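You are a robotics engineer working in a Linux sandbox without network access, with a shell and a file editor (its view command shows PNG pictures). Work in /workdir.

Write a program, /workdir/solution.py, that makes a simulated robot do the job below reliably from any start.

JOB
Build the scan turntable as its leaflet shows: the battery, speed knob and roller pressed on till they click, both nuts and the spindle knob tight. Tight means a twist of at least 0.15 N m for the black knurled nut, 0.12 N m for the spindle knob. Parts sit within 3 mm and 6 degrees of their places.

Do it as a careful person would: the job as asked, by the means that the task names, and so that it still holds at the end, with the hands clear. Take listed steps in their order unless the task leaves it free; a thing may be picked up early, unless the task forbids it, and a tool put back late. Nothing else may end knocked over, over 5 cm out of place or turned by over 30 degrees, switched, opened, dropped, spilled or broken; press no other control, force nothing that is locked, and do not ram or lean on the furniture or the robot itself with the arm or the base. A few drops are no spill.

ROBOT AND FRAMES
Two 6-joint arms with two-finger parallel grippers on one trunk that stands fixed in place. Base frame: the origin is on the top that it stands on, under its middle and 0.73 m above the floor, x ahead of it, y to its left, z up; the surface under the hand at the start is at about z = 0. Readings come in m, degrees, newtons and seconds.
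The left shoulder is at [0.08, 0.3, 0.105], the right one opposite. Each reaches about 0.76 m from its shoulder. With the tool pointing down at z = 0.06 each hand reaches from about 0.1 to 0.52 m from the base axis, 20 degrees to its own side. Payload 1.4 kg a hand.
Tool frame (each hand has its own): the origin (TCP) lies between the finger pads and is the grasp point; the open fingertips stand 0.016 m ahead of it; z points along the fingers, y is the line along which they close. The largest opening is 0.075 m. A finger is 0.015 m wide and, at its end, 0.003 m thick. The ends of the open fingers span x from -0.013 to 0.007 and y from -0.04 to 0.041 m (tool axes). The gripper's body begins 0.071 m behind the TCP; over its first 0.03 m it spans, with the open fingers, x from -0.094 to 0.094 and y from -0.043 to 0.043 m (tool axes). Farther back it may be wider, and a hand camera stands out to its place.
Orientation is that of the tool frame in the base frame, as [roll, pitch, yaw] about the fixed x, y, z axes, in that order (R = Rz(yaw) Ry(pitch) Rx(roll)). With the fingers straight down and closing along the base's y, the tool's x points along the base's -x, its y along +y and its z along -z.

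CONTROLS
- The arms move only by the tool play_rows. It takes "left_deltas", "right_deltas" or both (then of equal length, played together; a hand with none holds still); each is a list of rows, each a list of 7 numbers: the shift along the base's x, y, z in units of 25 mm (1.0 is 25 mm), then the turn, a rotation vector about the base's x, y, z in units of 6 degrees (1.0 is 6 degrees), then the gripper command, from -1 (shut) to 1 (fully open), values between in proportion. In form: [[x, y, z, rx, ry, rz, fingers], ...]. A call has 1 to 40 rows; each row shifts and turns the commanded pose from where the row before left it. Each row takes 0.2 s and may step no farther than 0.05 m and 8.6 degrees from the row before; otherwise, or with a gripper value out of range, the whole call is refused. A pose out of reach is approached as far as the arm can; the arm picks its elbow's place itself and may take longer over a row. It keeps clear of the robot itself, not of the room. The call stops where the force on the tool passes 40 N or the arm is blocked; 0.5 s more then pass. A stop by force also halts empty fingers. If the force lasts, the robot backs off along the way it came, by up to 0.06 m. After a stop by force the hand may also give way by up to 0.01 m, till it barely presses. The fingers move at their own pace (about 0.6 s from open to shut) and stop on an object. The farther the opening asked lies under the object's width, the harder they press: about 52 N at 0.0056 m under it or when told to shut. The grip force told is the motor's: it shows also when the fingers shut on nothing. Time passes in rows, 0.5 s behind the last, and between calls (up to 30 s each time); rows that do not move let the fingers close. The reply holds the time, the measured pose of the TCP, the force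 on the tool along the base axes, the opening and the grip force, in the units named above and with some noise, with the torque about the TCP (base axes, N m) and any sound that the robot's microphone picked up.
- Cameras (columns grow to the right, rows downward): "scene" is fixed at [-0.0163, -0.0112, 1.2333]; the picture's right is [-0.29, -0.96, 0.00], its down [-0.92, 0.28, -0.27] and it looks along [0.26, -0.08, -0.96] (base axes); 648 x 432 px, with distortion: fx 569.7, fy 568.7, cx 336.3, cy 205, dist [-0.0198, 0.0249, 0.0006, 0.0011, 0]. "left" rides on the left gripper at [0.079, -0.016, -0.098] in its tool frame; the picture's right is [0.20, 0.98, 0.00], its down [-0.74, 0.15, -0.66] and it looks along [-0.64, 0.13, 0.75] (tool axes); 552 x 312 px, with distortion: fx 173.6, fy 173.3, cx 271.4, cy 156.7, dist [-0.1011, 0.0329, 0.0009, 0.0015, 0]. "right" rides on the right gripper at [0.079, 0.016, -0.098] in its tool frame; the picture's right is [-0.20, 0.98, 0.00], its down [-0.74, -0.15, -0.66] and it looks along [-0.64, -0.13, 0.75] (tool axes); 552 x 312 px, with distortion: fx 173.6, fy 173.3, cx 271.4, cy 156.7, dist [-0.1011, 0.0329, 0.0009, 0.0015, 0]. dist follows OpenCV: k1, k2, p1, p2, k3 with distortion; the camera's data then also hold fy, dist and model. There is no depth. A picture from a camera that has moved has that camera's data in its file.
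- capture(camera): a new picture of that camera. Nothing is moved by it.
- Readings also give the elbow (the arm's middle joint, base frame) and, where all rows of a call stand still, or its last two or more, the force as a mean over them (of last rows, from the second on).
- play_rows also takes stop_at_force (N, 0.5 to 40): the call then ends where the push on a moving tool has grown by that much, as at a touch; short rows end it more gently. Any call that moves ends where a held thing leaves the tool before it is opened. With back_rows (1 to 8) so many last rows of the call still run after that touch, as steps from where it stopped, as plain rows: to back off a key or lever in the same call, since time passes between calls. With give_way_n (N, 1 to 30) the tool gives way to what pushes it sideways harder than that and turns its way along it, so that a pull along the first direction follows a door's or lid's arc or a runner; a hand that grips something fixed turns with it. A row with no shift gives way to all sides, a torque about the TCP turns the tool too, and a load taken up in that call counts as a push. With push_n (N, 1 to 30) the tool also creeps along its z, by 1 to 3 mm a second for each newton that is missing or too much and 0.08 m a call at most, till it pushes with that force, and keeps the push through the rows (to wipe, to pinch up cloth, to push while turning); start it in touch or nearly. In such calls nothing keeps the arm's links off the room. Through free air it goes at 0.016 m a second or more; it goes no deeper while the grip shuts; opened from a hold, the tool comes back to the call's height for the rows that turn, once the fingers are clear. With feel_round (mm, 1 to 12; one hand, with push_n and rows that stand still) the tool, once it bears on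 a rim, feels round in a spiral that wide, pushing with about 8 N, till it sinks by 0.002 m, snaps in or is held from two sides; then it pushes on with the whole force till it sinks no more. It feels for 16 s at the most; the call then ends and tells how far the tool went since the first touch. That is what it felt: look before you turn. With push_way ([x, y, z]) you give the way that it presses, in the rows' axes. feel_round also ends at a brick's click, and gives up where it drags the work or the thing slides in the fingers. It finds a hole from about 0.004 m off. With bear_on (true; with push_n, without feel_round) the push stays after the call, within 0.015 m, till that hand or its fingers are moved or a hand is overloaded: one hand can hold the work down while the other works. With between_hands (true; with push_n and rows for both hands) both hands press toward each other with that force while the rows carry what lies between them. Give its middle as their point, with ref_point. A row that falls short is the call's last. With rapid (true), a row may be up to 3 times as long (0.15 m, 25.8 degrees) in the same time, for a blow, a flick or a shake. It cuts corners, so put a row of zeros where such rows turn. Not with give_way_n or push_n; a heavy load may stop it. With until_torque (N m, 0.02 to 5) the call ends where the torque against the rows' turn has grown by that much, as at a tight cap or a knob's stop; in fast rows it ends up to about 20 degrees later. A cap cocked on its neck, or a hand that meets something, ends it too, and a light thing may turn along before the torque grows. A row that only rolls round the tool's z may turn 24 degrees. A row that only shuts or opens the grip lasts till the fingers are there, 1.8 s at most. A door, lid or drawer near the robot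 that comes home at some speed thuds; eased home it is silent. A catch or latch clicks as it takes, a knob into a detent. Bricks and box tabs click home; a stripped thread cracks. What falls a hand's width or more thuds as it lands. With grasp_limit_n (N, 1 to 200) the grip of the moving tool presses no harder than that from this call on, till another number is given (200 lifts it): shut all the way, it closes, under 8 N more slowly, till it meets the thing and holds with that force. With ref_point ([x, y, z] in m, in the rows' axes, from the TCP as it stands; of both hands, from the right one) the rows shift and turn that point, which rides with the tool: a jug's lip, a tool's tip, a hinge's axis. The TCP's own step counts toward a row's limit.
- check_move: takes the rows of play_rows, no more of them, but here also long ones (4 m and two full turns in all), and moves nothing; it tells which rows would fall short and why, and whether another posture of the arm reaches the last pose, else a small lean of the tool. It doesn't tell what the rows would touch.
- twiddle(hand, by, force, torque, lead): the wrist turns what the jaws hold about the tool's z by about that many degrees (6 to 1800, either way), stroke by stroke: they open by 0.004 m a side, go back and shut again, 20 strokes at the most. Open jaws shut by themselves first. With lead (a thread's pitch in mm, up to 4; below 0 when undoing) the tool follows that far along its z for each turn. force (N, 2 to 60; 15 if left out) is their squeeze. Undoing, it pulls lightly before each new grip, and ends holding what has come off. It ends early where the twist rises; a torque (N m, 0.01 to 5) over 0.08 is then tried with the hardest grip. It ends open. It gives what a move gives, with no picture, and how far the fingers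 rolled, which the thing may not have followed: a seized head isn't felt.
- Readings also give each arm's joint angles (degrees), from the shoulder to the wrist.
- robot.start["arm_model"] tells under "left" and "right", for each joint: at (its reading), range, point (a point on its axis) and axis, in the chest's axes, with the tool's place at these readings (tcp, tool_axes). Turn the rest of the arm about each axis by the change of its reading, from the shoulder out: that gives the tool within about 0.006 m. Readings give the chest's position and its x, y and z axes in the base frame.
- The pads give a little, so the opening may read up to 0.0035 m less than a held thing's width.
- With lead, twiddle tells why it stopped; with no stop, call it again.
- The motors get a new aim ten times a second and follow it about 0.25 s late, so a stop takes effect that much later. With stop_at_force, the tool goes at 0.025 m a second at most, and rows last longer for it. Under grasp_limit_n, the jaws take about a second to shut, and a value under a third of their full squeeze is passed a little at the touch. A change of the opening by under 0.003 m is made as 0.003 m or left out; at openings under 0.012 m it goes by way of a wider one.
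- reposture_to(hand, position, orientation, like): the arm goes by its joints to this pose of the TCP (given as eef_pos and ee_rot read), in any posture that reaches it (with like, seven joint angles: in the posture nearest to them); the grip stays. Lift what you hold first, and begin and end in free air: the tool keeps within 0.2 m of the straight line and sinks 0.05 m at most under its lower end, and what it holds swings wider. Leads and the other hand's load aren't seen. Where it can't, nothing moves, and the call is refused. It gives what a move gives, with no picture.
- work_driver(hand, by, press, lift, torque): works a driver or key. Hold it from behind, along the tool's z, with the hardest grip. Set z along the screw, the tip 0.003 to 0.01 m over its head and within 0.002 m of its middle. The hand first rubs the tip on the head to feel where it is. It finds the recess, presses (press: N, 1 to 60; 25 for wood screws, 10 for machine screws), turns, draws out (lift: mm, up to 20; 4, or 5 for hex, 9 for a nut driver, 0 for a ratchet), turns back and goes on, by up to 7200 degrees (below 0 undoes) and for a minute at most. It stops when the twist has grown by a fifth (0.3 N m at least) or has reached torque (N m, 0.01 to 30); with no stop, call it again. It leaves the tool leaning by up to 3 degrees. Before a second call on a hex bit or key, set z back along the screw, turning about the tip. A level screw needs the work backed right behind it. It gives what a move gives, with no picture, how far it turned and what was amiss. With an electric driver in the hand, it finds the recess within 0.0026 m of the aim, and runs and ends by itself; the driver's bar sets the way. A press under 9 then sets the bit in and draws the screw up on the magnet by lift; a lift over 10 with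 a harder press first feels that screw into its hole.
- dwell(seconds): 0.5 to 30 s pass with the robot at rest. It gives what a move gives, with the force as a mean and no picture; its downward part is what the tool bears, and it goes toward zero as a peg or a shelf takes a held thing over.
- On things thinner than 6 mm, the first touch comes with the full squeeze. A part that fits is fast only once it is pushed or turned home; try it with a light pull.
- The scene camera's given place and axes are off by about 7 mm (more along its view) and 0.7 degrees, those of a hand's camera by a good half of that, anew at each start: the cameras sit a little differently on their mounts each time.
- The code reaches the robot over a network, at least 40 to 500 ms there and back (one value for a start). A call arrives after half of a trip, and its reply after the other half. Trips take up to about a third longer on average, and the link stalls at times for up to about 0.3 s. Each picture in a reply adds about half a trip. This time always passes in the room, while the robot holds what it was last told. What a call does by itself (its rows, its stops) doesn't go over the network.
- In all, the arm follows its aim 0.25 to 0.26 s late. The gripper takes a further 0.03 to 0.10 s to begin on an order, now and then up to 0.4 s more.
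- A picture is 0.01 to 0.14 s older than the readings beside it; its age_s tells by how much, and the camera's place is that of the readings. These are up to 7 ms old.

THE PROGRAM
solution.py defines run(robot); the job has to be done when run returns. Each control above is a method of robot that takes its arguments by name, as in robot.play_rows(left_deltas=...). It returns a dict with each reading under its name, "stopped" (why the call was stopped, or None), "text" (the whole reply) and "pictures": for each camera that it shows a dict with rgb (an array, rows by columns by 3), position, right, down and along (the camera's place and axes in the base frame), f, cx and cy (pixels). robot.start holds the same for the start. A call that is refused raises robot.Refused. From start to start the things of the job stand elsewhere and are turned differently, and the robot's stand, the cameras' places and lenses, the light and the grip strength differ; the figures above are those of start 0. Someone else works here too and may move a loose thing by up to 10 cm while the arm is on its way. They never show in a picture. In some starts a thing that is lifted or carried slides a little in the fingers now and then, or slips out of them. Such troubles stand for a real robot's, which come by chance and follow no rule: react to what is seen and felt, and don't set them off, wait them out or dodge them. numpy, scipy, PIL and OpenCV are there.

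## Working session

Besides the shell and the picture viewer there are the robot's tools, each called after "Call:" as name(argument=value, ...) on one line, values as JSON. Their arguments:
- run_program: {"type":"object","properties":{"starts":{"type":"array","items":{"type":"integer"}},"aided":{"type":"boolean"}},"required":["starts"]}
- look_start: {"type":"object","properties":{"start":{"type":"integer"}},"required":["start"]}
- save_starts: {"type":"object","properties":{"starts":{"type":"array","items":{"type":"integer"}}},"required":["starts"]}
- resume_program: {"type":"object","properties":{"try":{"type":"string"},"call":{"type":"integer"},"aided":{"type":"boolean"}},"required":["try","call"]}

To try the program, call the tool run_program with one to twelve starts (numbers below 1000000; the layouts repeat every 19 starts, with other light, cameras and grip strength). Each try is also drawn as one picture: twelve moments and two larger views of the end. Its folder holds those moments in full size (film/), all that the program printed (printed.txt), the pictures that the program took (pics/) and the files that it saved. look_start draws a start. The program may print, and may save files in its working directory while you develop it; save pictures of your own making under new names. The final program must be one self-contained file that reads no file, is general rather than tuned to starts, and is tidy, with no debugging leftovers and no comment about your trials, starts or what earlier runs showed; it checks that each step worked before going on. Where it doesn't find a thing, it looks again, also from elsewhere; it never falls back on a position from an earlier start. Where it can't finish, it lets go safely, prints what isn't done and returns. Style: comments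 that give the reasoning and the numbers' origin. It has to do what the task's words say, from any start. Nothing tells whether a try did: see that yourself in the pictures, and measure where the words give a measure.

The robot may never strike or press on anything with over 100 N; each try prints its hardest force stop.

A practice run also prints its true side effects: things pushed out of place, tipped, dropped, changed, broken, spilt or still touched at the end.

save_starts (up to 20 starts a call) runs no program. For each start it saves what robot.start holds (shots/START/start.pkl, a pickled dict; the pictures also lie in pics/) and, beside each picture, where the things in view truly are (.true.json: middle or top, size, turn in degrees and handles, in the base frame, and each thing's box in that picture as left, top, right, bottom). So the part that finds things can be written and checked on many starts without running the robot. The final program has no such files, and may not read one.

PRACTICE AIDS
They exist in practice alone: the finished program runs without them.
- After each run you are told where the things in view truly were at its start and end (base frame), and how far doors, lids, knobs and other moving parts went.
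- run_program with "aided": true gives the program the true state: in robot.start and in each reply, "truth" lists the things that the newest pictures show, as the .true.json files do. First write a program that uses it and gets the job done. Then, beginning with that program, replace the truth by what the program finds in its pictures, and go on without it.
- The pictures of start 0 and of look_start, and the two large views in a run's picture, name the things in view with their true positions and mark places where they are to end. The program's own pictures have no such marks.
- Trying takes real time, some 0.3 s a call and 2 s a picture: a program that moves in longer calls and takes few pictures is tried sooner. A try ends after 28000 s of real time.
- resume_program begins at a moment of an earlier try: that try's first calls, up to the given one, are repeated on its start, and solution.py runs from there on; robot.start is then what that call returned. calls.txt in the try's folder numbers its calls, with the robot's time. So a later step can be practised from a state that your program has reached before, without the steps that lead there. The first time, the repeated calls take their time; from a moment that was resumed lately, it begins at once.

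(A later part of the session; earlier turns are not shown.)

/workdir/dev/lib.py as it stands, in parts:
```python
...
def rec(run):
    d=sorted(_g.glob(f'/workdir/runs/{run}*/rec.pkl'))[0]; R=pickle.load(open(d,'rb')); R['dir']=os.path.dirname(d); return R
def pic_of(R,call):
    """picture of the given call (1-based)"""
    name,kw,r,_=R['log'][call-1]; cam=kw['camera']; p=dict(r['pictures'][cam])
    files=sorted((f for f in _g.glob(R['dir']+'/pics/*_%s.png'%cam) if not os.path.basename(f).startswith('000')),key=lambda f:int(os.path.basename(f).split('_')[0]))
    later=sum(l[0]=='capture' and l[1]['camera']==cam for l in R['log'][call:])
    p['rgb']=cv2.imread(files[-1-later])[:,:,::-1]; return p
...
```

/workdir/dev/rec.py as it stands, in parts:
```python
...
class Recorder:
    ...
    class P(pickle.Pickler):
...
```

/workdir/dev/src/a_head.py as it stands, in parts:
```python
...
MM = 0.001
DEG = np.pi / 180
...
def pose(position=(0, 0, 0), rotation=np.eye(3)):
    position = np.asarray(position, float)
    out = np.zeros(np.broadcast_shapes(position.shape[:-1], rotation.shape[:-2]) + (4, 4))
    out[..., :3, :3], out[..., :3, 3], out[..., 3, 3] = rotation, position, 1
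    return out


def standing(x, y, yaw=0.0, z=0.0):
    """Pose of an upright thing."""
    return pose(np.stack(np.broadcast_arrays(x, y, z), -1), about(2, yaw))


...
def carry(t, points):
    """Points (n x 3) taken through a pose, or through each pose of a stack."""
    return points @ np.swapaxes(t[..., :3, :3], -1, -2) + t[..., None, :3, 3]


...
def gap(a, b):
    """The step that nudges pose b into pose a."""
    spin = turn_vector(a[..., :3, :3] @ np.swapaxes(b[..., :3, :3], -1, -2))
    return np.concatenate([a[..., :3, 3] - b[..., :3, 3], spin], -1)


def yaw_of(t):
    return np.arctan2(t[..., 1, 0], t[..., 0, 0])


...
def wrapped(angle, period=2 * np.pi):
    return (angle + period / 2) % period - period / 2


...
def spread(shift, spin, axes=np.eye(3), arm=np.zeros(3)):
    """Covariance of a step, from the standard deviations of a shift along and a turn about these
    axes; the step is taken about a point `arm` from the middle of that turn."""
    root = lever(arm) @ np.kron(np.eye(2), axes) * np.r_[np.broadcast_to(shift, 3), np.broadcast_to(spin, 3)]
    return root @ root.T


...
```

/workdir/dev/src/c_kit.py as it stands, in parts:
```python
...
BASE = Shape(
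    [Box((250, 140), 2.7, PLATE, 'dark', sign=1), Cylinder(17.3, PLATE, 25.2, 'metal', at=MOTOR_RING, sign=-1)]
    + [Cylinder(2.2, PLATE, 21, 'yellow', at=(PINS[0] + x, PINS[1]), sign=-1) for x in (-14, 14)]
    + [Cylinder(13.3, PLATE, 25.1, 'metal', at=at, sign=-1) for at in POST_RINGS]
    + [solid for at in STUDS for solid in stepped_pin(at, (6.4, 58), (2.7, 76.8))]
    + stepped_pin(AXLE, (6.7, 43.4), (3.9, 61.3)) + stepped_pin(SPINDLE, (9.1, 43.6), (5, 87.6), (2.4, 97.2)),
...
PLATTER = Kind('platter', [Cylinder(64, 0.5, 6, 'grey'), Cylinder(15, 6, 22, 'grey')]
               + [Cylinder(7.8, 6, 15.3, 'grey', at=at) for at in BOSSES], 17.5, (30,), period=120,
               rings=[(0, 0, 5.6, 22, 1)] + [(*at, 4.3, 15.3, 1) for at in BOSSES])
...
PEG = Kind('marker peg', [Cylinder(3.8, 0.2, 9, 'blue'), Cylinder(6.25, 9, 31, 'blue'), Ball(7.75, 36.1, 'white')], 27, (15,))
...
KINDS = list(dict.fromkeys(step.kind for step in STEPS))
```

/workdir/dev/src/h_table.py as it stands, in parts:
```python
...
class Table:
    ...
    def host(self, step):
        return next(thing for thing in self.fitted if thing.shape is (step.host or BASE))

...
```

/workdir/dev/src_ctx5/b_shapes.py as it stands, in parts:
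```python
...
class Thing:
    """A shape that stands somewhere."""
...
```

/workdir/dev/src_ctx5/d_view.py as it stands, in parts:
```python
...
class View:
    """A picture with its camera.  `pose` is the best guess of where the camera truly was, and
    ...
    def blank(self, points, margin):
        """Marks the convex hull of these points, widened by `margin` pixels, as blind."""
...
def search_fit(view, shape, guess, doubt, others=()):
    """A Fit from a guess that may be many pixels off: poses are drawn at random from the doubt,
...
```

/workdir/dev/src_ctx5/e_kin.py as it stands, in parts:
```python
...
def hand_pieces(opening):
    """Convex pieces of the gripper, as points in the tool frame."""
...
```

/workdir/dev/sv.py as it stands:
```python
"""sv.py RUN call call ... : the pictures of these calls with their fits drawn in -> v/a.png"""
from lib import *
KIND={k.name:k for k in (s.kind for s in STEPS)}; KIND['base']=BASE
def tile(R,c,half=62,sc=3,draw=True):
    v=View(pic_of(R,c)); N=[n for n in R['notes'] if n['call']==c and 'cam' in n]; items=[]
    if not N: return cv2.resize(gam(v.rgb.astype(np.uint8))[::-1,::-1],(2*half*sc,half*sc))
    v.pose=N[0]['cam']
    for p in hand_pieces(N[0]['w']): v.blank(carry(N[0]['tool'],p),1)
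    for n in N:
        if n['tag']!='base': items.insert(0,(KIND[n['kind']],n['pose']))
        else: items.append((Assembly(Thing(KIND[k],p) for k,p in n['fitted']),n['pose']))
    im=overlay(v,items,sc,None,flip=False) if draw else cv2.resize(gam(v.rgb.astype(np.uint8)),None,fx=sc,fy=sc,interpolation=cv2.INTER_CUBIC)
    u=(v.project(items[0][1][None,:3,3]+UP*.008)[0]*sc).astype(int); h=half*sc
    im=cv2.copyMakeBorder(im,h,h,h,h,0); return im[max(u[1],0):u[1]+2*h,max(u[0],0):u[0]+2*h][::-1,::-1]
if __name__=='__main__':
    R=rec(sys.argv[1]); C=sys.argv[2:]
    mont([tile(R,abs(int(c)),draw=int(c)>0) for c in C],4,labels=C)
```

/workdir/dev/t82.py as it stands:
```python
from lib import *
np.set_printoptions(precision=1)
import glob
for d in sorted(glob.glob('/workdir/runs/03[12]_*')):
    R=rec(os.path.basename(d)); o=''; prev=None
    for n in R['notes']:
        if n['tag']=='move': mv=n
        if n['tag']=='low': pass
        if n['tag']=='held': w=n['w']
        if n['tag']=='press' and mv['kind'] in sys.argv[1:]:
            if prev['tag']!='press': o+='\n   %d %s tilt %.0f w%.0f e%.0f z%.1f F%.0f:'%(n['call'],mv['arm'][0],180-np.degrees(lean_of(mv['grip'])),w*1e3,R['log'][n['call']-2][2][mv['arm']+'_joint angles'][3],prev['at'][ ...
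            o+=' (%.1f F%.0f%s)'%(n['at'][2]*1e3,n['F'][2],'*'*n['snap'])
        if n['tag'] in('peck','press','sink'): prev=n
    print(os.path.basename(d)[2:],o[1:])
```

```bash
cd /workdir/dev; python t81.py 032_start26 645 665;  python t81.py 032_start26 799 930 | head -60; python sh.py 032_start26 799 930 held base inspect setback low
```

```text
645 move platter right tilt 18
659 peck [ -1.1  -0.3 100.8] h 100.8 | true [-0.4 -1.3] foot 98.0 yaw -3.0 tilt 2 F-0
660 peck [-0.2 -0.1 75.8] h 75.8 | true [-0.1 -0.3] foot 73.0 yaw -3.0 tilt 1 F1
661 sink [-0.3 -0.1 67.3] h 67.3 | true [-0.1 -0.3] foot 64.0 yaw -3.0 tilt 2 F2
662 sink [ 0.4  0.2 66.2] h 66.2 | true [-0.1 -0.3] foot 64.0 yaw -4.0 tilt 1 F4
799 move marker peg right tilt 18
815 peck [-1.1 -0.6 85.6] h 85.6 | true [-3.  -5.2] foot 86.0 yaw  tilt 1 F1
816 peck [ 0.4  0.2 80.3] h 80.3 | true [-4.2 -5.9] foot 81.0 yaw  tilt 2 F6
817 peck [ 0.6  0.  80.5] h 79.8 | true [-4.8 -6.4] foot 81.0 yaw  tilt 2 F5
818 peck [-0.6  0.9 80.3] h 79.4 | true [-5.  -7.4] foot 81.0 yaw  tilt 2 F6
819 peck [ 0.   0.4 80.2] h 79.4 | true [-5.  -7.4] foot 81.0 yaw  tilt 2 F6
820 peck [-1.5  1.  80.1] h 79.4 | true [-4.  -7.6] foot 81.0 yaw  tilt 2 F7
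821 peck [ 0.8 -1.3 80.4] h 79.7 | true [-5.6 -5.3] foot 81.0 yaw  tilt 2 F6
822 peck [-2.5  1.6 80.3] h 79.5 | true [ -4.  -10.2] foot 81.0 yaw  tilt 2 F6
823 peck [-1.1 -0.4 80.4] h 79.6 | true [-4.4 -7.1] foot 81.0 yaw  tilt 2 F5
831 peck [ 0.4  1.5 83.7] h 83.7 | true [-3.1 -5.3] foot 84.0 yaw  tilt 1 F2
832 peck [ 0.7 -0.3 80. ] h 80.0 | true [-3.1 -5.3] foot 81.0 yaw  tilt 2 F5
833 peck [-0.7 -0.3 79.9] h 79.4 | true [-2.3 -6.5] foot 81.0 yaw  tilt 2 F6
834 peck [-0.7 -0.  80. ] h 79.6 | true [-1.8 -6.1] foot 81.0 yaw  tilt 2 F5
835 peck [-0.7  0.5 80.2] h 79.8 | true [-1.9 -7.1] foot 81.0 yaw  tilt 2 F6
836 peck [-1.1  0.6 80.2] h 79.8 | true [-2.1 -8.1] foot 81.0 yaw  tilt 2 F5
837 peck [ 0.7 -1.4 80.3] h 79.8 | true [-2.6 -5. ] foot 81.0 yaw  tilt 2 F5
838 peck [-1.   2.7 80.2] h 79.7 | true [-2.2 -9.1] foot 81.0 yaw  tilt 2 F6
839 peck [-2.5  2.5 80.1] h 79.6 | true [ -2.  -10.7] foot 81.0 yaw  tilt 2 F5
840 peck [ 1.4 -0.7 80.2] h 79.7 | true [-4.2 -5.3] foot 81.0 yaw  tilt 2 F5
841 peck [-0.3 -2.3 80.3] h 79.8 | true [-2.2 -5.6] foot 81.0 yaw  tilt 2 F6
842 peck [-0.3  0.5 79.8] h 79.2 | true [-2.5 -7.5] foot 81.0 yaw  tilt 2 F6
843 peck [-3.3  2.3 80.1] h 79.6 | true [ -2.  -10.7] foot 81.0 yaw  tilt 2 F6
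844 peck [-0.4  1.9 79.9] h 79.3 | true [-2.7 -8.5] foot 81.0 yaw  tilt 1 F6
845 peck [ 2.9 -1.  80.1] h 79.6 | true [-5.2 -5.1] foot 81.0 yaw  tilt 1 F6
846 peck [-1.2  0.3 79.9] h 79.4 | true [-2.5 -7.5] foot 81.0 yaw  tilt 1 F6
847 peck [ 1.   2.7 80.2] h 79.7 | true [-3.7 -8.4] foot 81.0 yaw  tilt 1 F6
863 move marker peg right tilt 18
877 peck [-1.4  0.6 85. ] h 85.0 | true [-3.2 -5.4] foot 86.0 yaw  tilt 1 F-1
878 peck [ 1.   0.4 80.3] h 80.2 | true [-4.2 -5.3] foot 81.0 yaw  tilt 1 F6
879 peck [-0.4 -0.2 80.2] h 79.5 | true [-4.  -6.9] foot 81.0 yaw  tilt 1 F6
880 peck [-0.7 -1.9 80.3] h 79.7 | true [-3.1 -8. ] foot 81.0 yaw  tilt 1 F6
881 peck [-0.2 -1.1 80.1] h 79.4 | true [-3. -7.] foot 81.0 yaw  tilt 1 F5
882 peck [-1.8  0.3 79.7] h 79.1 | true [-3.1 -8. ] foot 81.0 yaw  tilt 1 F8
883 peck [ 0.6  0.2 80.2] h 79.7 | true [-3.9 -5.9] foot 81.0 yaw  tilt 1 F6
884 peck [-1.3 -0.4 80.2] h 79.6 | true [-3.1 -8. ] foot 81.0 yaw  tilt 1 F6
885 peck [ 1.7  2.2 80.2] h 79.6 | true [-4.7 -4.8] foot 81.0 yaw  tilt 1 F6
893 peck [-0.7 -0.9 85.3] h 85.3 | true [-2.9 -6. ] foot 86.0 yaw  tilt 1 F1
894 peck [ 1.7  0.6 80.1] h 80.1 | true [-3.7 -4.9] foot 82.0 yaw  tilt 1 F5
895 peck [ 1.3  0.5 80.1] h 79.6 | true [-3.9 -5.9] foot 82.0 yaw  tilt 1 F6
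896 peck [-0.6  0.5 79.9] h 79.4 | true [-3. -7.] foot 82.0 yaw  tilt 0 F9
897 peck [-0.4 -0.8 79.9] h 79.4 | true [-3.1 -8. ] foot 82.0 yaw  tilt 0 F6
898 peck [-0.8 -0.7 80. ] h 79.5 | true [-3.1 -8. ] foot 81.0 yaw  tilt 1 F6
899 peck [-1.1 -0.5 80. ] h 79.5 | true [-3.1 -8. ] foot 82.0 yaw  tilt 1 F4
900 peck [-1.4  0.4 80.1] h 79.7 | true [-4.2 -8.9] foot 82.0 yaw  tilt 0 F7
901 peck [-0.1  2.4 79.9] h 79.5 | true [-6.  -6.7] foot 81.0 yaw  tilt 0 F6
902 peck [-3.1 -1.3 70.6] h 70.2 | true [ -4.4 -10. ] foot 72.0 yaw  tilt 1 F4
903 sink [-3.3 -0.9 70.2] h 69.7 | true [ -4.4 -11. ] foot 72.0 yaw  tilt 1 F7
807 low 0.81 [ 471.2 -374.2    0.6] lean 0.0 d [-0.1 -1.4  1.9] [ 0.1 -0.  -0. ]
810 held 0.89/0.89 [ 469.3 -373.6   10.8] lean 1.1 d [-0.6 -1.3  0. ] [-0.5  0.2  0.3] w 13.8
812 base 0.70 1370 [405.4 -58.2   0.5] [ -0.    0.2 -73.7]
814 held 0.79/0.74 [451.9 -73.5  86.4] lean 1.0 d [0.4 0.3 0.1] [ 0.   0.1 -0.1] w 13.8
814 base 0.66 1381 [405.7 -58.4   0.9] [  0.2   0.1 -73.8]
826 held 0.94/0.94 [ 469.5 -374.4   20.3] lean 0.1 d [ 0.1 -0.1 -0.2] [-0.1  0.   0.1] w 13.8
828 base 0.70 1354 [405.2 -58.3   0.1] [ -0.1   0.1 -73.8]
830 held 0.91/0.91 [453.3 -74.9  87. ] lean 0.8 d [0.4 0.  0.1] [-0.2 -0.1  0.1] w 13.8
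830 base 0.68 1374 [406.8 -60.4   0.9] [  0.1  -0.1 -74.3]
848 setback the marker peg does not go into its place
851 held 0.90/0.90 [ 470.7 -375.8   20.8] lean 0.4 d [ 0.1 -0.1 -0. ] [-0.1  0.1  0.1] w 13.8
869 low 0.79 [ 469.8 -372.7    0.5] lean 0.6 d [ 0.3 -1.1  1.2] [-0.3 -0.1  0. ]
872 held 0.92/0.92 [ 468.7 -373.9   13. ] lean 0.7 d [ 0.4 -0.5 -0.2] [-0.1 -0.1  0.1] w 13.8
874 base 0.72 1164 [406.  -59.3  -0.2] [  0.   -0.1 -74.1]
876 held 0.78/0.78 [454.3 -74.2  87.1] lean 0.8 d [0.3 0.3 0.3] [ 0.1  0.1 -0.1] w 13.8
876 base 0.67 1165 [406.5 -58.8   0.5] [  0.2  -0.2 -74.2]
888 held 0.93/0.93 [ 468.6 -375.7   19. ] lean 1.0 d [ 0.2 -0.  -0. ] [-0.  0. -0.] w 13.8
890 base 0.71 1135 [406.1 -59.1   0.1] [  0.   -0.1 -74.1]
892 held 0.81/0.81 [454.4 -75.8  86.8] lean 1.1 d [-0.1  0.2  0.5] [-0.   0.2 -0.1] w 13.8
892 base 0.69 1152 [406.3 -59.    0.7] [  0.3  -0.2 -74.2]
907 base 0.70 1133 [406.4 -59.2  -0.1] [  0.   -0.2 -74.3]
907 inspect 0.32/0.87 93 [  5.2   3.8 -13.5] [-2.3  0.4  0.1]
910 base 0.78 1446 [407.2 -61.1  -0.1] [ -0.   -0.2 -74.3]
910 inspect 0.33/0.90 92 [-3.2  5.3 -7. ] [-1.7 -3.9  0. ]
913 base 0.75 1223 [406.9 -59.8  -0.3] [ -0.1  -0.1 -74. ]
913 inspect 0.51/0.85 79 [-6.7 -1.2  1.9] [-0.3 -3.1 -0. ]
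913 setback the marker peg does not sit in its place
918 setback no grip takes the marker peg to its place
919 setback no grip takes the marker peg to its place
920 setback no grip takes the marker peg to its place
921 setback no grip takes the marker peg to its place
```

```bash
cd /workdir/dev; python t81.py 032_start23 950 1040; python - <<'E'
from lib import *
R=rec('032_start26')
for c in (662,814,823,847,902,907,913):
    for t in R['log'][c-1][2]['truth']:
        if t['name'] in('scan platter','marker peg','spindle knob') or 'base' in t['name']: print(c,t['name'],np.array(t['centre'])*1e3,t['yaw'],t.get('size'))
E
python sv.py 032_start26 814 907 910 913
```

```text
953 move marker peg right tilt 18
966 peck [-0.2 -0.2 86.8] h 86.8 | true [-0.2  2.5] foot 87.0 yaw  tilt 1 F0
967 peck [ 1.   1.2 71.4] h 71.3 | true [0.3 0.8] foot 72.0 yaw  tilt 1 F2
968 sink [ 2.   1.5 70.3] h 70.3 | true [-0.1  0.2] foot 71.0 yaw  tilt 1 F10
975 move marker peg right tilt 18
989 peck [ 0.4 -0.7 85.5] h 85.5 | true [3.4 1.9] foot 87.0 yaw  tilt 2 F0
990 peck [ 1.2  0.  79.7] h 79.6 | true [3.2 1.8] foot 81.0 yaw  tilt 2 F9
991 peck [ 0.  -0.1 79.8] h 79.6 | true [4.1 2.2] foot 81.0 yaw  tilt 3 F7
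992 peck [-1.6  0.2 79.8] h 79.6 | true [5.  2.7] foot 81.0 yaw  tilt 3 F5
993 peck [ 0.5  0.4 79.7] h 79.5 | true [4.6 1.3] foot 81.0 yaw  tilt 3 F7
994 peck [ 0.2 -0.9 79.7] h 79.5 | true [5.8 3. ] foot 81.0 yaw  tilt 2 F7
995 peck [-1.7 -2.4 79.9] h 79.7 | true [7.1 4.8] foot 81.0 yaw  tilt 2 F5
996 peck [ 1.   2.8 79.3] h 79.2 | true [ 4.  -0.1] foot 81.0 yaw  tilt 2 F9
997 peck [-0.4 -0.1 79.7] h 79.6 | true [7.  2.4] foot 81.0 yaw  tilt 2 F6
1005 peck [-0.1 -0.2 88.6] h 88.6 | true [2.5 2.5] foot 90.0 yaw  tilt 2 F0
1006 peck [ 1.   1.2 71.6] h 71.5 | true [-0.3 -0.1] foot 73.0 yaw  tilt 2 F0
1007 sink [ 1.8  1.8 70. ] h 69.9 | true [-0.5 -0.2] foot 71.0 yaw  tilt 2 F10
1014 move marker peg right tilt 18
1027 peck [-1.7 -0.3 84. ] h 84.0 | true [2.8 1.6] foot 84.0 yaw  tilt 1 F2
1028 peck [ 0.7 -1.2 70.9] h 70.8 | true [ 0.5 -0.3] foot 72.0 yaw  tilt 1 F4
1029 sink [ 1.2 -1.3 70.6] h 70.6 | true [0.1 0.6] foot 72.0 yaw  tilt 2 F8
662 turntable base [407. -59.  48.] -74.0 [0.25, 0.14, 0.097]
662 scan platter [ 421. -109.   77.] -78.0 [0.128, 0.128, 0.022]
662 marker peg [ 468. -371.   22.] -177.0 [0.016, 0.016, 0.044]
662 marker peg [ 183. -350.   22.] -140.0 [0.016, 0.016, 0.044]
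662 marker peg [ 255. -239.   22.] -49.0 [0.016, 0.016, 0.044]
814 turntable base [407. -59.  48.] -74.0 [0.25, 0.14, 0.097]
814 scan platter [ 422. -109.   77.] -78.0 [0.128, 0.128, 0.022]
814 marker peg [451. -76. 108.] -101.0 [0.016, 0.016, 0.044]
814 marker peg [ 183. -350.   22.] -140.0 [0.016, 0.016, 0.044]
814 marker peg [ 255. -239.   22.] -49.0 [0.016, 0.016, 0.044]
823 turntable base [407. -59.  48.] -74.0 [0.25, 0.14, 0.097]
823 scan platter [ 422. -109.   77.] -80.0 [0.128, 0.128, 0.022]
823 marker peg [451. -75. 104.] -100.0 [0.016, 0.016, 0.044]
823 marker peg [ 183. -350.   22.] -140.0 [0.016, 0.016, 0.044]
823 marker peg [ 255. -239.   22.] -49.0 [0.016, 0.016, 0.044]
847 turntable base [407. -59.  48.] -74.0 [0.25, 0.14, 0.097]
847 scan platter [ 422. -109.   77.] -82.0 [0.128, 0.128, 0.022]
847 marker peg [451. -77. 104.] -102.0 [0.016, 0.016, 0.044]
847 marker peg [ 183. -350.   22.] -140.0 [0.016, 0.016, 0.044]
847 marker peg [ 255. -239.   22.] -49.0 [0.016, 0.016, 0.044]
902 turntable base [407. -59.  48.] -74.0 [0.25, 0.14, 0.097]
902 scan platter [ 421. -109.   77.] -85.0 [0.128, 0.128, 0.022]
902 marker peg [450. -78.  94.] 180.0 [0.016, 0.016, 0.044]
902 marker peg [ 183. -350.   22.] -140.0 [0.016, 0.016, 0.044]
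902 marker peg [ 255. -239.   22.] -49.0 [0.016, 0.016, 0.044]
907 turntable base [407. -59.  48.] -74.0 [0.25, 0.14, 0.097]
907 scan platter [ 421. -109.   77.] -85.0 [0.128, 0.128, 0.022]
907 marker peg [449. -77.  94.] -180.0 [0.016, 0.016, 0.044]
907 marker peg [ 183. -350.   22.] -140.0 [0.016, 0.016, 0.044]
907 marker peg [ 255. -239.   22.] -49.0 [0.016, 0.016, 0.044]
913 turntable base [407. -59.  48.] -74.0 [0.25, 0.14, 0.097]
913 scan platter [ 421. -109.   77.] -85.0 [0.128, 0.128, 0.022]
913 marker peg [449. -77.  94.] -180.0 [0.016, 0.016, 0.044]
913 marker peg [ 183. -350.   22.] -140.0 [0.016, 0.016, 0.044]
913 marker peg [ 255. -239.   22.] -49.0 [0.016, 0.016, 0.044]
```

View /workdir/v/a.png

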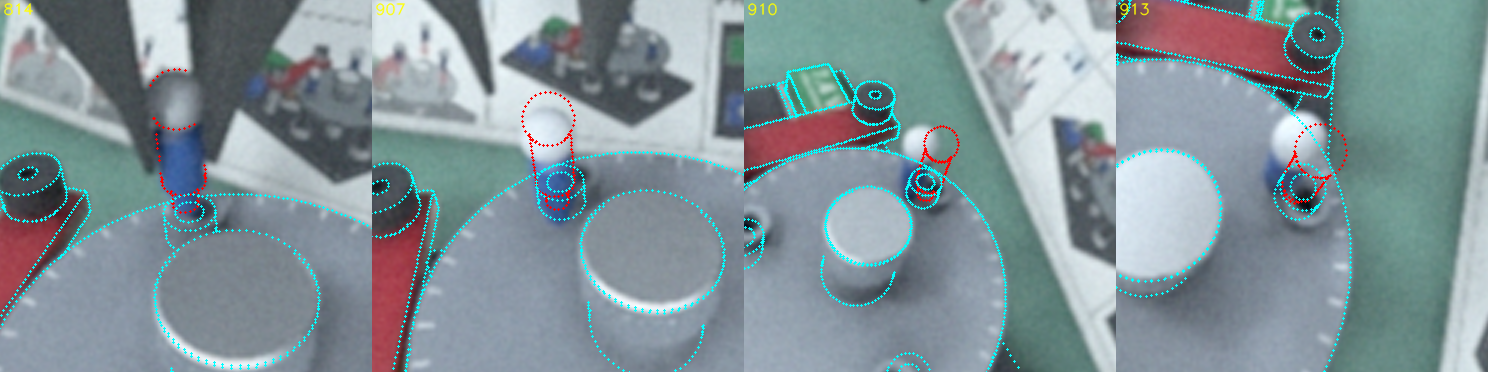

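```bash
cd /workdir/dev; cat sv.py; cat > t90.py <<'E'
"""platter yaw by wide search, against the truth"""
from lib import *
import glob
KN={k.name:k for k in KINDS}; KN['base']=BASE
def view_of(R,n):
    v=View(pic_of(R,n['call'])); v.pose=n['cam']
    for piece in hand_pieces(n['w']): v.blank(carry(n['tool'],piece),3)
    return v
for d in sorted(glob.glob('/workdir/runs/032_*')):
    R=rec(os.path.basename(d)); o=[]
    for n in R['notes']:
        if n['tag']!='base' or n['part'][0]!='marker peg': continue
        tr=R['log'][n['call']-1][2]['truth']; P=[t for t in tr if 'platter' in t['name']]; B=[t for t in tr if 'base' in t['name']]
        if not P or not B: continue
        y=float(wrapped(P[0]['yaw']-B[0]['yaw'],120))
        v=view_of(R,n); F=[Thing(KN[k],p) for k,p in n['fitted']]; host=next(t for t in F if t.shape is PLATTER)
        old=np.degrees(wrapped(yaw_of(host.pose),120*DEG))
        g=n['pose']@standing(*host.pose[:2,3],yaw_of(host.pose)-old*DEG,host.pose[2,3])
        others=[Thing(PEG,n['part'][1])]+[Thing(t.shape,n['pose']@t.pose) for t in F if t is not host]
        f=search_fit(v,PLATTER,g,spread([0.4*MM,0.4*MM,0.2*MM],[0.1*DEG,0.1*DEG,6*DEG]),others)
        new=np.degrees(gap(f.pose,g)[5]); o.append('%.0f:%.1f/%.1f(%.0f)'%(y,old-y,new-y,f.match*100))
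    print(d[-2:],' '.join(o))
E
python t90.py
```

```text
"""sv.py RUN call call ... : the pictures of these calls with their fits drawn in -> v/a.png"""
from lib import *
KIND={k.name:k for k in (s.kind for s in STEPS)}; KIND['base']=BASE
def tile(R,c,half=62,sc=3,draw=True):
    v=View(pic_of(R,c)); N=[n for n in R['notes'] if n['call']==c and 'cam' in n]; items=[]
    if not N: return cv2.resize(gam(v.rgb.astype(np.uint8))[::-1,::-1],(2*half*sc,half*sc))
    v.pose=N[0]['cam']
    for p in hand_pieces(N[0]['w']): v.blank(carry(N[0]['tool'],p),1)
    for n in N:
        if n['tag']!='base': items.insert(0,(KIND[n['kind']],n['pose']))
        else: items.append((Assembly(Thing(KIND[k],p) for k,p in n['fitted']),n['pose']))
    im=overlay(v,items,sc,None,flip=False) if draw else cv2.resize(gam(v.rgb.astype(np.uint8)),None,fx=sc,fy=sc,interpolation=cv2.INTER_CUBIC)
    u=(v.project(items[0][1][None,:3,3]+UP*.008)[0]*sc).astype(int); h=half*sc
    im=cv2.copyMakeBorder(im,h,h,h,h,0); return im[max(u[1],0):u[1]+2*h,max(u[0],0):u[0]+2*h][::-1,::-1]
if __name__=='__main__':
    R=rec(sys.argv[1]); C=sys.argv[2:]
    mont([tile(R,abs(int(c)),draw=int(c)>0) for c in C],4,labels=C)
20 0:0.0/0.5(80) 0:0.5/0.6(76) 0:0.6/0.6(77) 0:0.6/0.6(77) 0:0.6/0.8(76) -4:4.9/0.6(70) -4:5.1/-11.7(63) -4:4.4/0.6(71) -4:0.7/1.1(83) -4:1.1/1.2(83) -2:-0.8/0.8(77)
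21 0:0.0/-0.0(87) 0:-0.0/0.0(83) 0:0.0/0.2(76) 0:0.2/0.4(78) 0:0.4/0.4(74) -2:2.4/0.4(70) -2:0.5/0.1(78) -2:0.1/0.3(80) -2:0.3/-0.2(75)
23 1:-1.0/-0.5(80) 1:-0.5/-0.4(82) 1:-0.4/-0.1(78) 1:-0.1/0.2(81) 1:0.2/0.1(81) 4:-2.9/0.1(82) 4:0.0/0.1(82) 3:1.1/-0.5(78) 3:-0.4/-0.4(76) 3:-0.4/-0.4(72) 5:-2.4/-0.6(79)
24 1:-1.0/-0.6(87) 1:-0.6/-0.6(84) 0:0.4/-0.1(91) 0:-0.1/-0.3(80) 0:-0.3/0.0(85) 0:0.0/-0.0(87) 0:-0.0/0.0(83) -1:1.1/-0.5(78) -1:-0.5/-0.1(77) -1:-0.1/0.2(79) -1:0.4/0.3(75)
26 -4:4.0/0.0(87) -4:4.2/0.2(79) -6:6.8/0.2(86) -6:5.1/0.4(80) -8:7.1/-0.1(85) -8:6.4/-0.1(84) -9:5.6/0.6(85) -9:5.2/0.7(80) -11:7.3/0.5(81) -11:7.6/0.2(89) -11:5.9/0.4(75)
27 1:-1.0/-0.7(88) 1:-0.7/-0.8(82) 1:-0.8/-0.6(84) 1:-0.6/-0.4(79) 1:-0.4/-0.2(83) 0:0.8/-0.4(78) 0:-0.4/-0.3(88) 0:-0.3/0.1(89) 0:0.1/0.5(83)
29 0:0.0/0.1(88) 0:0.1/0.2(84) 0:0.2/-0.1(80) 0:-0.1/-0.1(89) 0:-0.1/-0.0(80) 2:-2.0/0.1(85)
30 0:-0.0/-0.3(77) 0:-0.3/-0.4(77) 2:-2.4/0.0(74) 2:-0.0/0.3(88) 2:0.3/0.2(86) 0:2.2/0.8(81) 0:1.0/0.7(87) 0:0.7/0.7(86) 3:-2.3/0.7(74)
31 0:0.0/0.1(88) 0:0.1/-0.0(79) 0:-0.0/0.2(81) 0:0.2/0.2(78) 0:0.2/0.3(83) 0:0.3/0.0(78) 0:0.0/-0.1(87) 0:-0.1/-0.1(85) 0:-0.1/0.0(86)
32 1:-1.0/0.1(87) 1:0.1/0.2(86) 1:0.2/-0.2(83) 1:-0.2/-0.2(80) 1:-0.2/-0.1(82) 2:-1.1/-0.3(80) 2:-0.3/-0.5(88) 2:-0.5/-0.5(87) 1:0.5/-0.3(81)
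36 0:0.0/0.4(92) 0:0.4/0.3(88) -1:1.4/0.4(91) -1:0.4/0.5(85) -1:0.5/0.4(88) -3:2.4/0.9(84) -3:0.9/0.5(88) -3:0.5/0.9(82) 2:-4.1/-0.2(83) 2:-0.3/0.4(86)
37 0:-0.0/0.3(79) 0:0.3/0.3(77) 0:0.3/0.1(82) 0:0.1/0.2(81) 0:0.2/0.2(81) 2:-1.8/-0.1(80) 2:-0.1/-0.0(81) 1:1.0/-0.4(76) 1:-0.3/-0.5(83) 1:-0.5/-0.5(79) 3:-2.4/-0.7(78)
```

```bash
cd /workdir/dev; python t82.py battery; python t81.py 032_start21 86 135; python t81.py 032_start29 86 135
```

```text
1_start20    83 l tilt 18 w29 e64 z11.5 F10: (8.3 F16*)
1_start22    81 l tilt 12 w29 e66 z12.1 F10: (10.0 F16) (8.9 F22*)
1_start23 
1_start25 
1_start28    81 l tilt 12 w29 e75 z12.5 F10: (10.0 F16*)
1_start29    93 r tilt 18 w29 e59 z11.7 F9: (8.7 F14*)
1_start30    85 l tilt 12 w29 e59 z16.6 F2: (10.8 F15) (8.9 F20*)
1_start32    88 l tilt 12 w29 e62 z11.3 F6: (9.0 F14) (7.4 F20*)
1_start34    141 r tilt 10 w29 e91 z11.9 F8: (8.9 F16*)
1_start35    119 r tilt 18 w29 e54 z13.8 F7: (10.8 F14) (7.8 F21*)
1_start36    90 l tilt 30 w29 e53 z14.1 F5: (9.8 F14) (7.8 F19*)
1_start37    91 l tilt 12 w29 e60 z11.8 F5: (8.4 F15) (7.0 F21) (5.0 F26) (1.2 F28)
   97 l tilt 12 w29 e59 z14.1 F1: (9.0 F15) (7.0 F20*)
2_start20    103 l tilt 18 w29 e63 z13.0 F6: (9.6 F14) (7.9 F22*)
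2_start21    113 l tilt 30 w51 e78 z13.4 F7: (9.7 F16) (6.6 F23) (5.4 F26) (0.3 F29)
   139 l tilt 30 w51 e79 z13.3 F6: (9.3 F15) (6.4 F20) (5.1 F24) (-0.2 F28)
   145 l tilt 30 w51 e78 z12.6 F6: (9.5 F14) (6.6 F21) (4.9 F23) (-0.3 F27)
   184 l tilt 36 w51 e87 z14.4 F8: (9.8 F15) (7.7 F20) (2.5 F25) (-0.2 F27)
   190 l tilt 36 w51 e87 z14.2 F7: (9.8 F16) (6.6 F20) (2.4 F24) (0.1 F30)
   206 l tilt 36 w51 e88 z14.8 F9: (9.9 F16) (7.0 F20) (3.9 F26*)
2_start23    141 l tilt 12 w29 e67 z12.9 F7: (8.9 F14*)
2_start24    308 l tilt 12 w29 e64 z12.4 F6: (9.8 F15) (7.8 F20*)
2_start26    104 l tilt 12 w29 e73 z14.2 F6: (11.0 F15*)
2_start27    100 l tilt 24 w51 e52 z13.2 F4: (10.6 F17*)
2_start29    130 r tilt 18 w29 e58 z14.2 F1: (11.1 F16) (9.7 F20) (7.6 F24) (3.8 F28)
   142 r tilt 18 w29 e57 z15.8 F4: (11.1 F14) (8.4 F21) (7.4 F26) (2.9 F27)
   181 l tilt 18 w29 e50 z14.0 F4: (11.3 F14) (9.1 F21*)
2_start30    109 l tilt 12 w29 e61 z12.7 F6: (9.6 F16*)
2_start31    126 l tilt 12 w29 e68 z13.3 F8: (12.3 F17) (10.9 F21*)
2_start32    102 l tilt 12 w29 e62 z15.4 F-0: (9.3 F13) (6.6 F22*)
2_start36 
2_start37    148 l tilt 12 w29 e60 z12.4 F5: (9.4 F15) (7.5 F20) (5.5 F24) (4.4 F27)
   168 l tilt 12 w29 e60 z12.3 F6: (9.5 F14) (8.5 F20) (6.0 F23) (3.2 F26)
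   174 l tilt 12 w29 e60 z12.2 F6: (9.5 F16) (8.4 F21) (6.2 F24) (5.3 F28)
   231 l tilt 12 w29 e59 z13.3 F3: (8.9 F14*)
89 move battery left tilt 30
103 peck [-0.2  0.6 21.3] h 21.3 | true [ 1.6 -5. ] foot 23.0 yaw 1.0 tilt 1 F0
104 peck [ 3.9 -1.4 16.8] h 16.8 | true [-1.4 -4. ] foot 20.0 yaw 0.0 tilt 0 F8
105 peck [-6.1 -2.9 16.8] h 16.8 | true [ 6.6 -1. ] foot 20.0 yaw 0.0 tilt 0 F9
106 peck [-0.7  0.8 16.9] h 17.2 | true [ 2.6 -6. ] foot 20.0 yaw 0.0 tilt 0 F9
107 peck [ 0.5  0.5 16.7] h 17.0 | true [ 1.6 -5. ] foot 20.0 yaw 0.0 tilt 0 F9
108 peck [ 0.9 -1.5 16.9] h 17.2 | true [ 1.6 -4. ] foot 20.0 yaw 0.0 tilt 0 F9
109 peck [ 1.  -0.5 16.7] h 17.0 | true [ 0.6 -4. ] foot 20.0 yaw 0.0 tilt 0 F10
110 peck [-0.8 -1.3 16.4] h 16.8 | true [ 2.6 -4. ] foot 20.0 yaw 0.0 tilt 1 F10
111 peck [-0.2  1.6 16.4] h 16.9 | true [ 0.6 -5. ] foot 20.0 yaw 0.0 tilt 0 F7
112 peck [ 0.6 -4.1 13.4] h 13.9 | true [0.6 0. ] foot 16.0 yaw 0.0 tilt 0 F7
113 press [ 0.8 -0.5  9.7] h 10.2 | true [0.6 0. ] foot 16.0 yaw 0.0 tilt 1 F16
114 press [2.1 2.  6.6] h 7.1 | true [ 0.6 -1. ] foot 16.0 yaw 0.0 tilt 1 F23
115 press [2.  2.9 5.4] h 5.9 | true [ 0.6 -1. ] foot 16.0 yaw 0.0 tilt 1 F26
116 press [2.6 4.1 0.3] h 0.8 | true [ 0.6 -1. ] foot 16.0 yaw 0.0 tilt 1 F29
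118 peck [ 0.1 -2.  16.7] h 17.3 | true [ 2.6 -3. ] foot 20.0 yaw 0.0 tilt 0 F8
126 peck [ 0.5  1.7 22.6] h 22.7 | true [ 0.6 -7. ] foot 25.0 yaw 0.0 tilt 2 F-1
127 peck [ 0.5 -5.  13.5] h 13.5 | true [0.6 0. ] foot 16.0 yaw 0.0 tilt 0 F6
128 peck [-3.  -1.5 16.4] h 16.4 | true [ 2.6 -3. ] foot 20.0 yaw 0.0 tilt 1 F8
129 peck [-1.8 -0.9 16.2] h 16.7 | true [ 2.6 -4. ] foot 20.0 yaw 0.0 tilt 1 F8
130 peck [-0.7 -1.4 16.6] h 17.4 | true [ 2.6 -5. ] foot 20.0 yaw 0.0 tilt 0 F8
131 peck [-0.4  0.6 16.2] h 17.0 | true [ 1.6 -6. ] foot 20.0 yaw 0.0 tilt 1 F9
132 peck [ 1.2 -0.4 16.1] h 16.9 | true [-0.4 -5. ] foot 20.0 yaw 0.0 tilt 1 F7
133 peck [ 1.  -1.8 16. ] h 16.8 | true [-0.4 -3. ] foot 20.0 yaw 0.0 tilt 1 F8
134 peck [ 0.5  0.1 16.4] h 17.3 | true [-0.4 -5. ] foot 20.0 yaw 0.0 tilt 1 F8
135 peck [-0.4  0.3 16.1] h 17.0 | true [ 0.6 -5. ] foot 20.0 yaw 0.0 tilt 1 F8
89 move battery right tilt 18
102 peck [-0.1  0.1 25.5] h 25.5 | true [ 5.6 -1. ] foot 27.0 yaw 1.0 tilt 2 F-1
103 peck [ 0.1  3.7 16.6] h 16.6 | true [ 5.6 -5. ] foot 20.0 yaw 0.0 tilt 0 F6
104 peck [ 1.  -5.4 17.5] h 17.5 | true [4.6 4. ] foot 20.0 yaw 1.0 tilt 0 F5
105 peck [ 0.2  1.3 16.3] h 16.0 | true [ 6.6 -2. ] foot 20.0 yaw 0.0 tilt 0 F7
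106 peck [-1.1 -0.4 16.5] h 16.4 | true [ 6.6 -1. ] foot 19.0 yaw 0.0 tilt 1 F9
107 peck [-0.1 -2.7 16.6] h 16.9 | true [5.6 2. ] foot 20.0 yaw 0.0 tilt 1 F6
108 peck [-0.9 -1.8 16.3] h 16.7 | true [7.6 1. ] foot 19.0 yaw 0.0 tilt 1 F9
109 peck [ 0.  -1.5 16.2] h 16.8 | true [5.6 0. ] foot 19.0 yaw 0.0 tilt 1 F7
110 peck [ 1.9 -0.9 16.3] h 16.9 | true [3.6 0. ] foot 19.0 yaw 0.0 tilt 1 F4
111 peck [ 1.3  0.5 16.1] h 16.8 | true [ 4.6 -1. ] foot 19.0 yaw 0.0 tilt 1 F5
112 peck [-0.1  0.1 16. ] h 16.7 | true [ 5.6 -2. ] foot 19.0 yaw 0.0 tilt 1 F7
120 peck [-1.7 -0.1 22. ] h 21.9 | true [ 5.6 -2. ] foot 22.0 yaw 1.0 tilt 3 F1
121 peck [-0.7  3.8 17.6] h 17.6 | true [ 5.6 -5. ] foot 20.0 yaw 1.0 tilt 2 F5
122 peck [ 1.1 -6.2 18.4] h 18.4 | true [2.6 3. ] foot 20.0 yaw 1.0 tilt 2 F4
123 peck [-1.3 -1.8 17. ] h 16.1 | true [ 4.6 -1. ] foot 18.0 yaw 1.0 tilt 2 F6
124 peck [-1.5 -1.6 17. ] h 16.4 | true [ 5.6 -1. ] foot 19.0 yaw 1.0 tilt 2 F6
125 peck [-0.9 -1.9 17. ] h 16.7 | true [4.6 0. ] foot 19.0 yaw 1.0 tilt 2 F7
126 peck [-0.1  0.5 18.4] h 18.3 | true [ 4.6 -3. ] foot 20.0 yaw 1.0 tilt 2 F6
127 peck [-1.  -0.  18.6] h 18.1 | true [ 4.6 -3. ] foot 20.0 yaw 1.0 tilt 2 F6
128 peck [ 0.2 -1.7 17.3] h 16.5 | true [ 3.6 -1. ] foot 19.0 yaw 1.0 tilt 2 F5
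129 peck [ 3.5 -2.4 14.2] h 13.7 | true [0.6 0. ] foot 16.0 yaw 1.0 tilt 1 F1
130 press [ 1.3 -1.2 11.1] h 10.5 | true [0.6 0. ] foot 15.0 yaw 1.0 tilt 1 F16
131 press [ 0.6 -0.3  9.7] h 9.2 | true [0.6 0. ] foot 15.0 yaw 1.0 tilt 1 F20
132 press [-0.3  1.5  7.6] h 7.1 | true [0.6 0. ] foot 15.0 yaw 1.0 tilt 1 F24
133 press [-1.   2.1  3.8] h 3.2 | true [0.6 0. ] foot 15.0 yaw 1.0 tilt 1 F28
135 peck [ 2.   2.4 18.3] h 17.9 | true [ 2.6 -4. ] foot 20.0 yaw 1.0 tilt 1 F6
```

```bash
cd /workdir/dev; cat t73.py; python t73.py; cat t78.py; sed -n 95,168p src/e_kin.py
```

```text
from lib import *
np.set_printoptions(precision=3)
for run in sys.argv[1:]:
    R=rec(run); L=R['log']
    for n in R['notes']:
        if n['tag']=='setback' and ('left the tool' in n['text'] or 'slipped' in n['text']):
            c=n['call']; mv=[m for m in R['notes'] if m['tag']=='move' and m['call']<=c][-1]; side=mv['arm']
            print(run,c,mv['kind'],side,'move at',mv['call'],n['text'][:60],'from',mv['pose'][:3,3])
            for i in range(max(mv['call'],c-6),c):
                name,kw,r,_=L[i]
                if name=='play_rows': print('   ',i+1,len(kw[list(kw)[0]]),'rows t',r['time_s'],r[side+'_eef_pos'],r[side+'_opening'],r[side+'_wrist_force'],r.get('heard'))
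            exec(open('y1.py').readline())
            for i in range(c,min(len(L),c+12)):
                if L[i][0]=='capture' and L[i][1]['camera']=='scene':
                    print('   after',[(t['centre'],t['tilt']) for t in L[i][2].get('truth',[]) if getattr(TNAME.get(t['name']),'name','')==mv['kind']]); break
from lib import *
st=pickle.load(open('/workdir/shots/4/start.pkl','rb'))
class Rb:
    start=st
    def check_move(s,**k): return dict(text='')
arms=[Arm(Rb(),s) for s in('left','right')]
print(np.degrees(arms[0].link.low),np.degrees(arms[0].link.high))
table=Table(arms); table.base=standing(.407,-.045,-np.pi/2); v=View(st['pictures']['scene']); table.chart(v)
table.overview=type('O',(),dict(is_bare=lambda *a:True))()
TILTS=np.array([-54,-50,-46,-42,-30,-20,-10,0,6,12,18,24,30,36,42,46,50,54,58])
def lying(kind,yaw=0):
    R=about(1,np.arange(80,101)*DEG)@about(2,-yaw*DEG); H=carry(pose(rotation=R),kind.hull-kind.middle)[...,2].min(1); i=np.argmax(H)
    return pose(-H[i]*UP-R[i]@kind.middle,R[i])
for kind in (PEG,POST,MOTOR,NUT,ROLLER,BATTERY):
    k=[i for i,s in enumerate(STEPS) if s.kind is kind][0]; step=STEPS[k]
    table.fitted=[Thing(BASE,np.eye(4))]
    for s in STEPS[:k]: table.fitted.append(Thing(s.kind,table.place(s)))
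    table.loose=[]; terr={a:table.terrain(a) for a in arms}; place=table.base@table.place(step)
    spots=table.bare_spots(terr[arms[0]],kind,place[:3,3]*[.7,.7,0])
    stand={a:np.min([grip_costs(a,terr[a],kind,pose(sp)).min(1) for sp in spots[::3]],0) for a in arms}
    ends={a:place_costs(a,terr[a],step,place).min(1) for a in arms}
    print(kind.name,'lean %.0f'%np.degrees(lean_of(lying(kind))),'stand',stand[arms[1]][[0,1,2,3,-5,-4,-3,-2,-1]],'direct',np.minimum(*ends.values())[[0,1,2,3,-5,-4,-3,-2,-1]])
    for xy in [(.2,0),(.28,-.1),(.28,.15),(.4,.2),(.45,-.27),(.25,-.3),(.5,.25),(.4,-.42)]:
        o=''
        for h in range(0,360,20):
            P=standing(*xy,h*DEG)@lying(kind); table.loose=[Thing(kind,P)]; best=np.inf; bd=np.inf
            for a in arms:
                c=grip_costs(a,table.terrain(a) if h==0 and 0 else terr[a],kind,P)[:,[0,12]].min(1); best=min(best,(c+stand[a]).min()); bd=min(bd,(c+ends[a]).min())
            o+=('#' if bd<np.inf else 's') if best<np.inf else 'd' if bd<np.inf else '.'
        print('   ',xy,o)
    """The dark fingers' outline as their own camera sees it; it can be fitted like a shape."""

    def __init__(self, opening):
        self.rows = []
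        for side in -1, 1:
            corners = finger_corners(side, opening)
            line = np.vstack([corners[5::-1, 3], corners[:1, 2], corners[:5, 0]])
            self.rows += [line_edge(a, b, side, 2 * MM) for a, b in zip(line, line[1:])]

    def edges(self, eye):
        return np.vstack(self.rows)


def block(*ranges):
    """Corners of a box, from its ranges of x, y and z in mm."""
    return np.array(list(itertools.product(*ranges))) * MM


def hand_pieces(opening):
    """Convex pieces of the gripper, as points in the tool frame."""
    pieces = [block((-94, 14), (-48, 48), (-101, -66)), block((-80, -8), (-36, 36), (-200, -101))]
    for side in (-1, 1):
        corners = finger_corners(side, opening)
        pieces += [corners[i:i + 2].reshape(-1, 3) for i in range(len(corners) - 1)]
    return pieces


def finger_balls(opening):
    """Balls (x, y, z, radius in the tool frame) that fill the fingers, from the tips back."""
    balls = []
    for z in np.array([14.7, 11, 7, 2, -3, -9, -15, -22, -30, -39, -49, -60, -74]) * MM:
        far, near, inner, outer = (np.interp(-z, -FINGER[:, 0], column) for column in FINGER.T[1:])
        radius = max(outer - inner, 2.6 * MM) / 2
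        for x in np.linspace(far + radius, near - radius, 5):
            balls += [[x, side * (opening / 2 + inner + radius), z, radius] for side in (-1, 1)]
    return np.array(balls)


def body_balls(camera):
    """The same for the gripper's body, the wrist, and the camera on its stalk."""
    balls = [[x, y, -84, 19] for x in np.linspace(-76, -4, 5) for y in (-30, -10, 10, 30)]
    balls += [[-44, 0, z, 38] for z in (-125, -160)] + [[x, 0, -108, 13] for x in (25, 45)]
    return np.vstack([np.array(balls) * MM, [*(camera + np.array([4, 0, -5]) * MM), 21 * MM]])


class Terrain:
    """Heights of what stands on the table, for telling how far points are from all of it."""
    CELL = 2 * MM
    CORNER, CELLS = np.array([-0.2, -0.9]), np.array([550, 900])
    RANGES = np.array([0, 1, 2, 3, 4, 6, 8, 11, 14, 18, 23, 29, 36, 46])  # In cells.

    def __init__(self, pieces):
        """Each convex piece counts as solid from its highest point down."""
        heights = np.zeros(self.CELLS, np.float32)
        for piece in sorted(pieces, key=lambda points: points[:, 2].max()):
            cv2.fillConvexPoly(heights, cv2.convexHull(self.cells(piece)[:, ::-1].copy()), float(piece[:, 2].max()))
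        layers = [heights]
        for step in np.diff(self.RANGES):
            layers.append(cv2.dilate(layers[-1], cv2.getStructuringElement(cv2.MORPH_ELLIPSE, (2 * step + 1,) * 2)))
        self.highest = np.stack(layers, -1)  # The highest top within each range.
        self.beside = (np.r_[0, (self.RANGES[1:] + self.RANGES[:-1]) / 2] * self.CELL).astype(np.float32)

    def cells(self, points):
        return np.clip((points[..., :2] - self.CORNER) / self.CELL + 0.5, 0, self.CELLS - 1).astype(np.int32)

    def distance(self, points):
        """Distance of each point from the nearest thing or the table, up to 82 mm."""
        cells = self.cells(points)
        over = np.maximum(points[..., 2:].astype(np.float32) - self.highest[cells[..., 0], cells[..., 1]], 0)
        return np.minimum(np.sqrt((over * over + self.beside ** 2).min(-1)), self.beside[-1])

    def is_bare(self, point, radius):
        """Whether nothing stands within this radius of a point on the table."""
        return self.highest[(*self.cells(point), np.searchsorted(self.beside, min(radius, self.beside[-1])))] == 0
```

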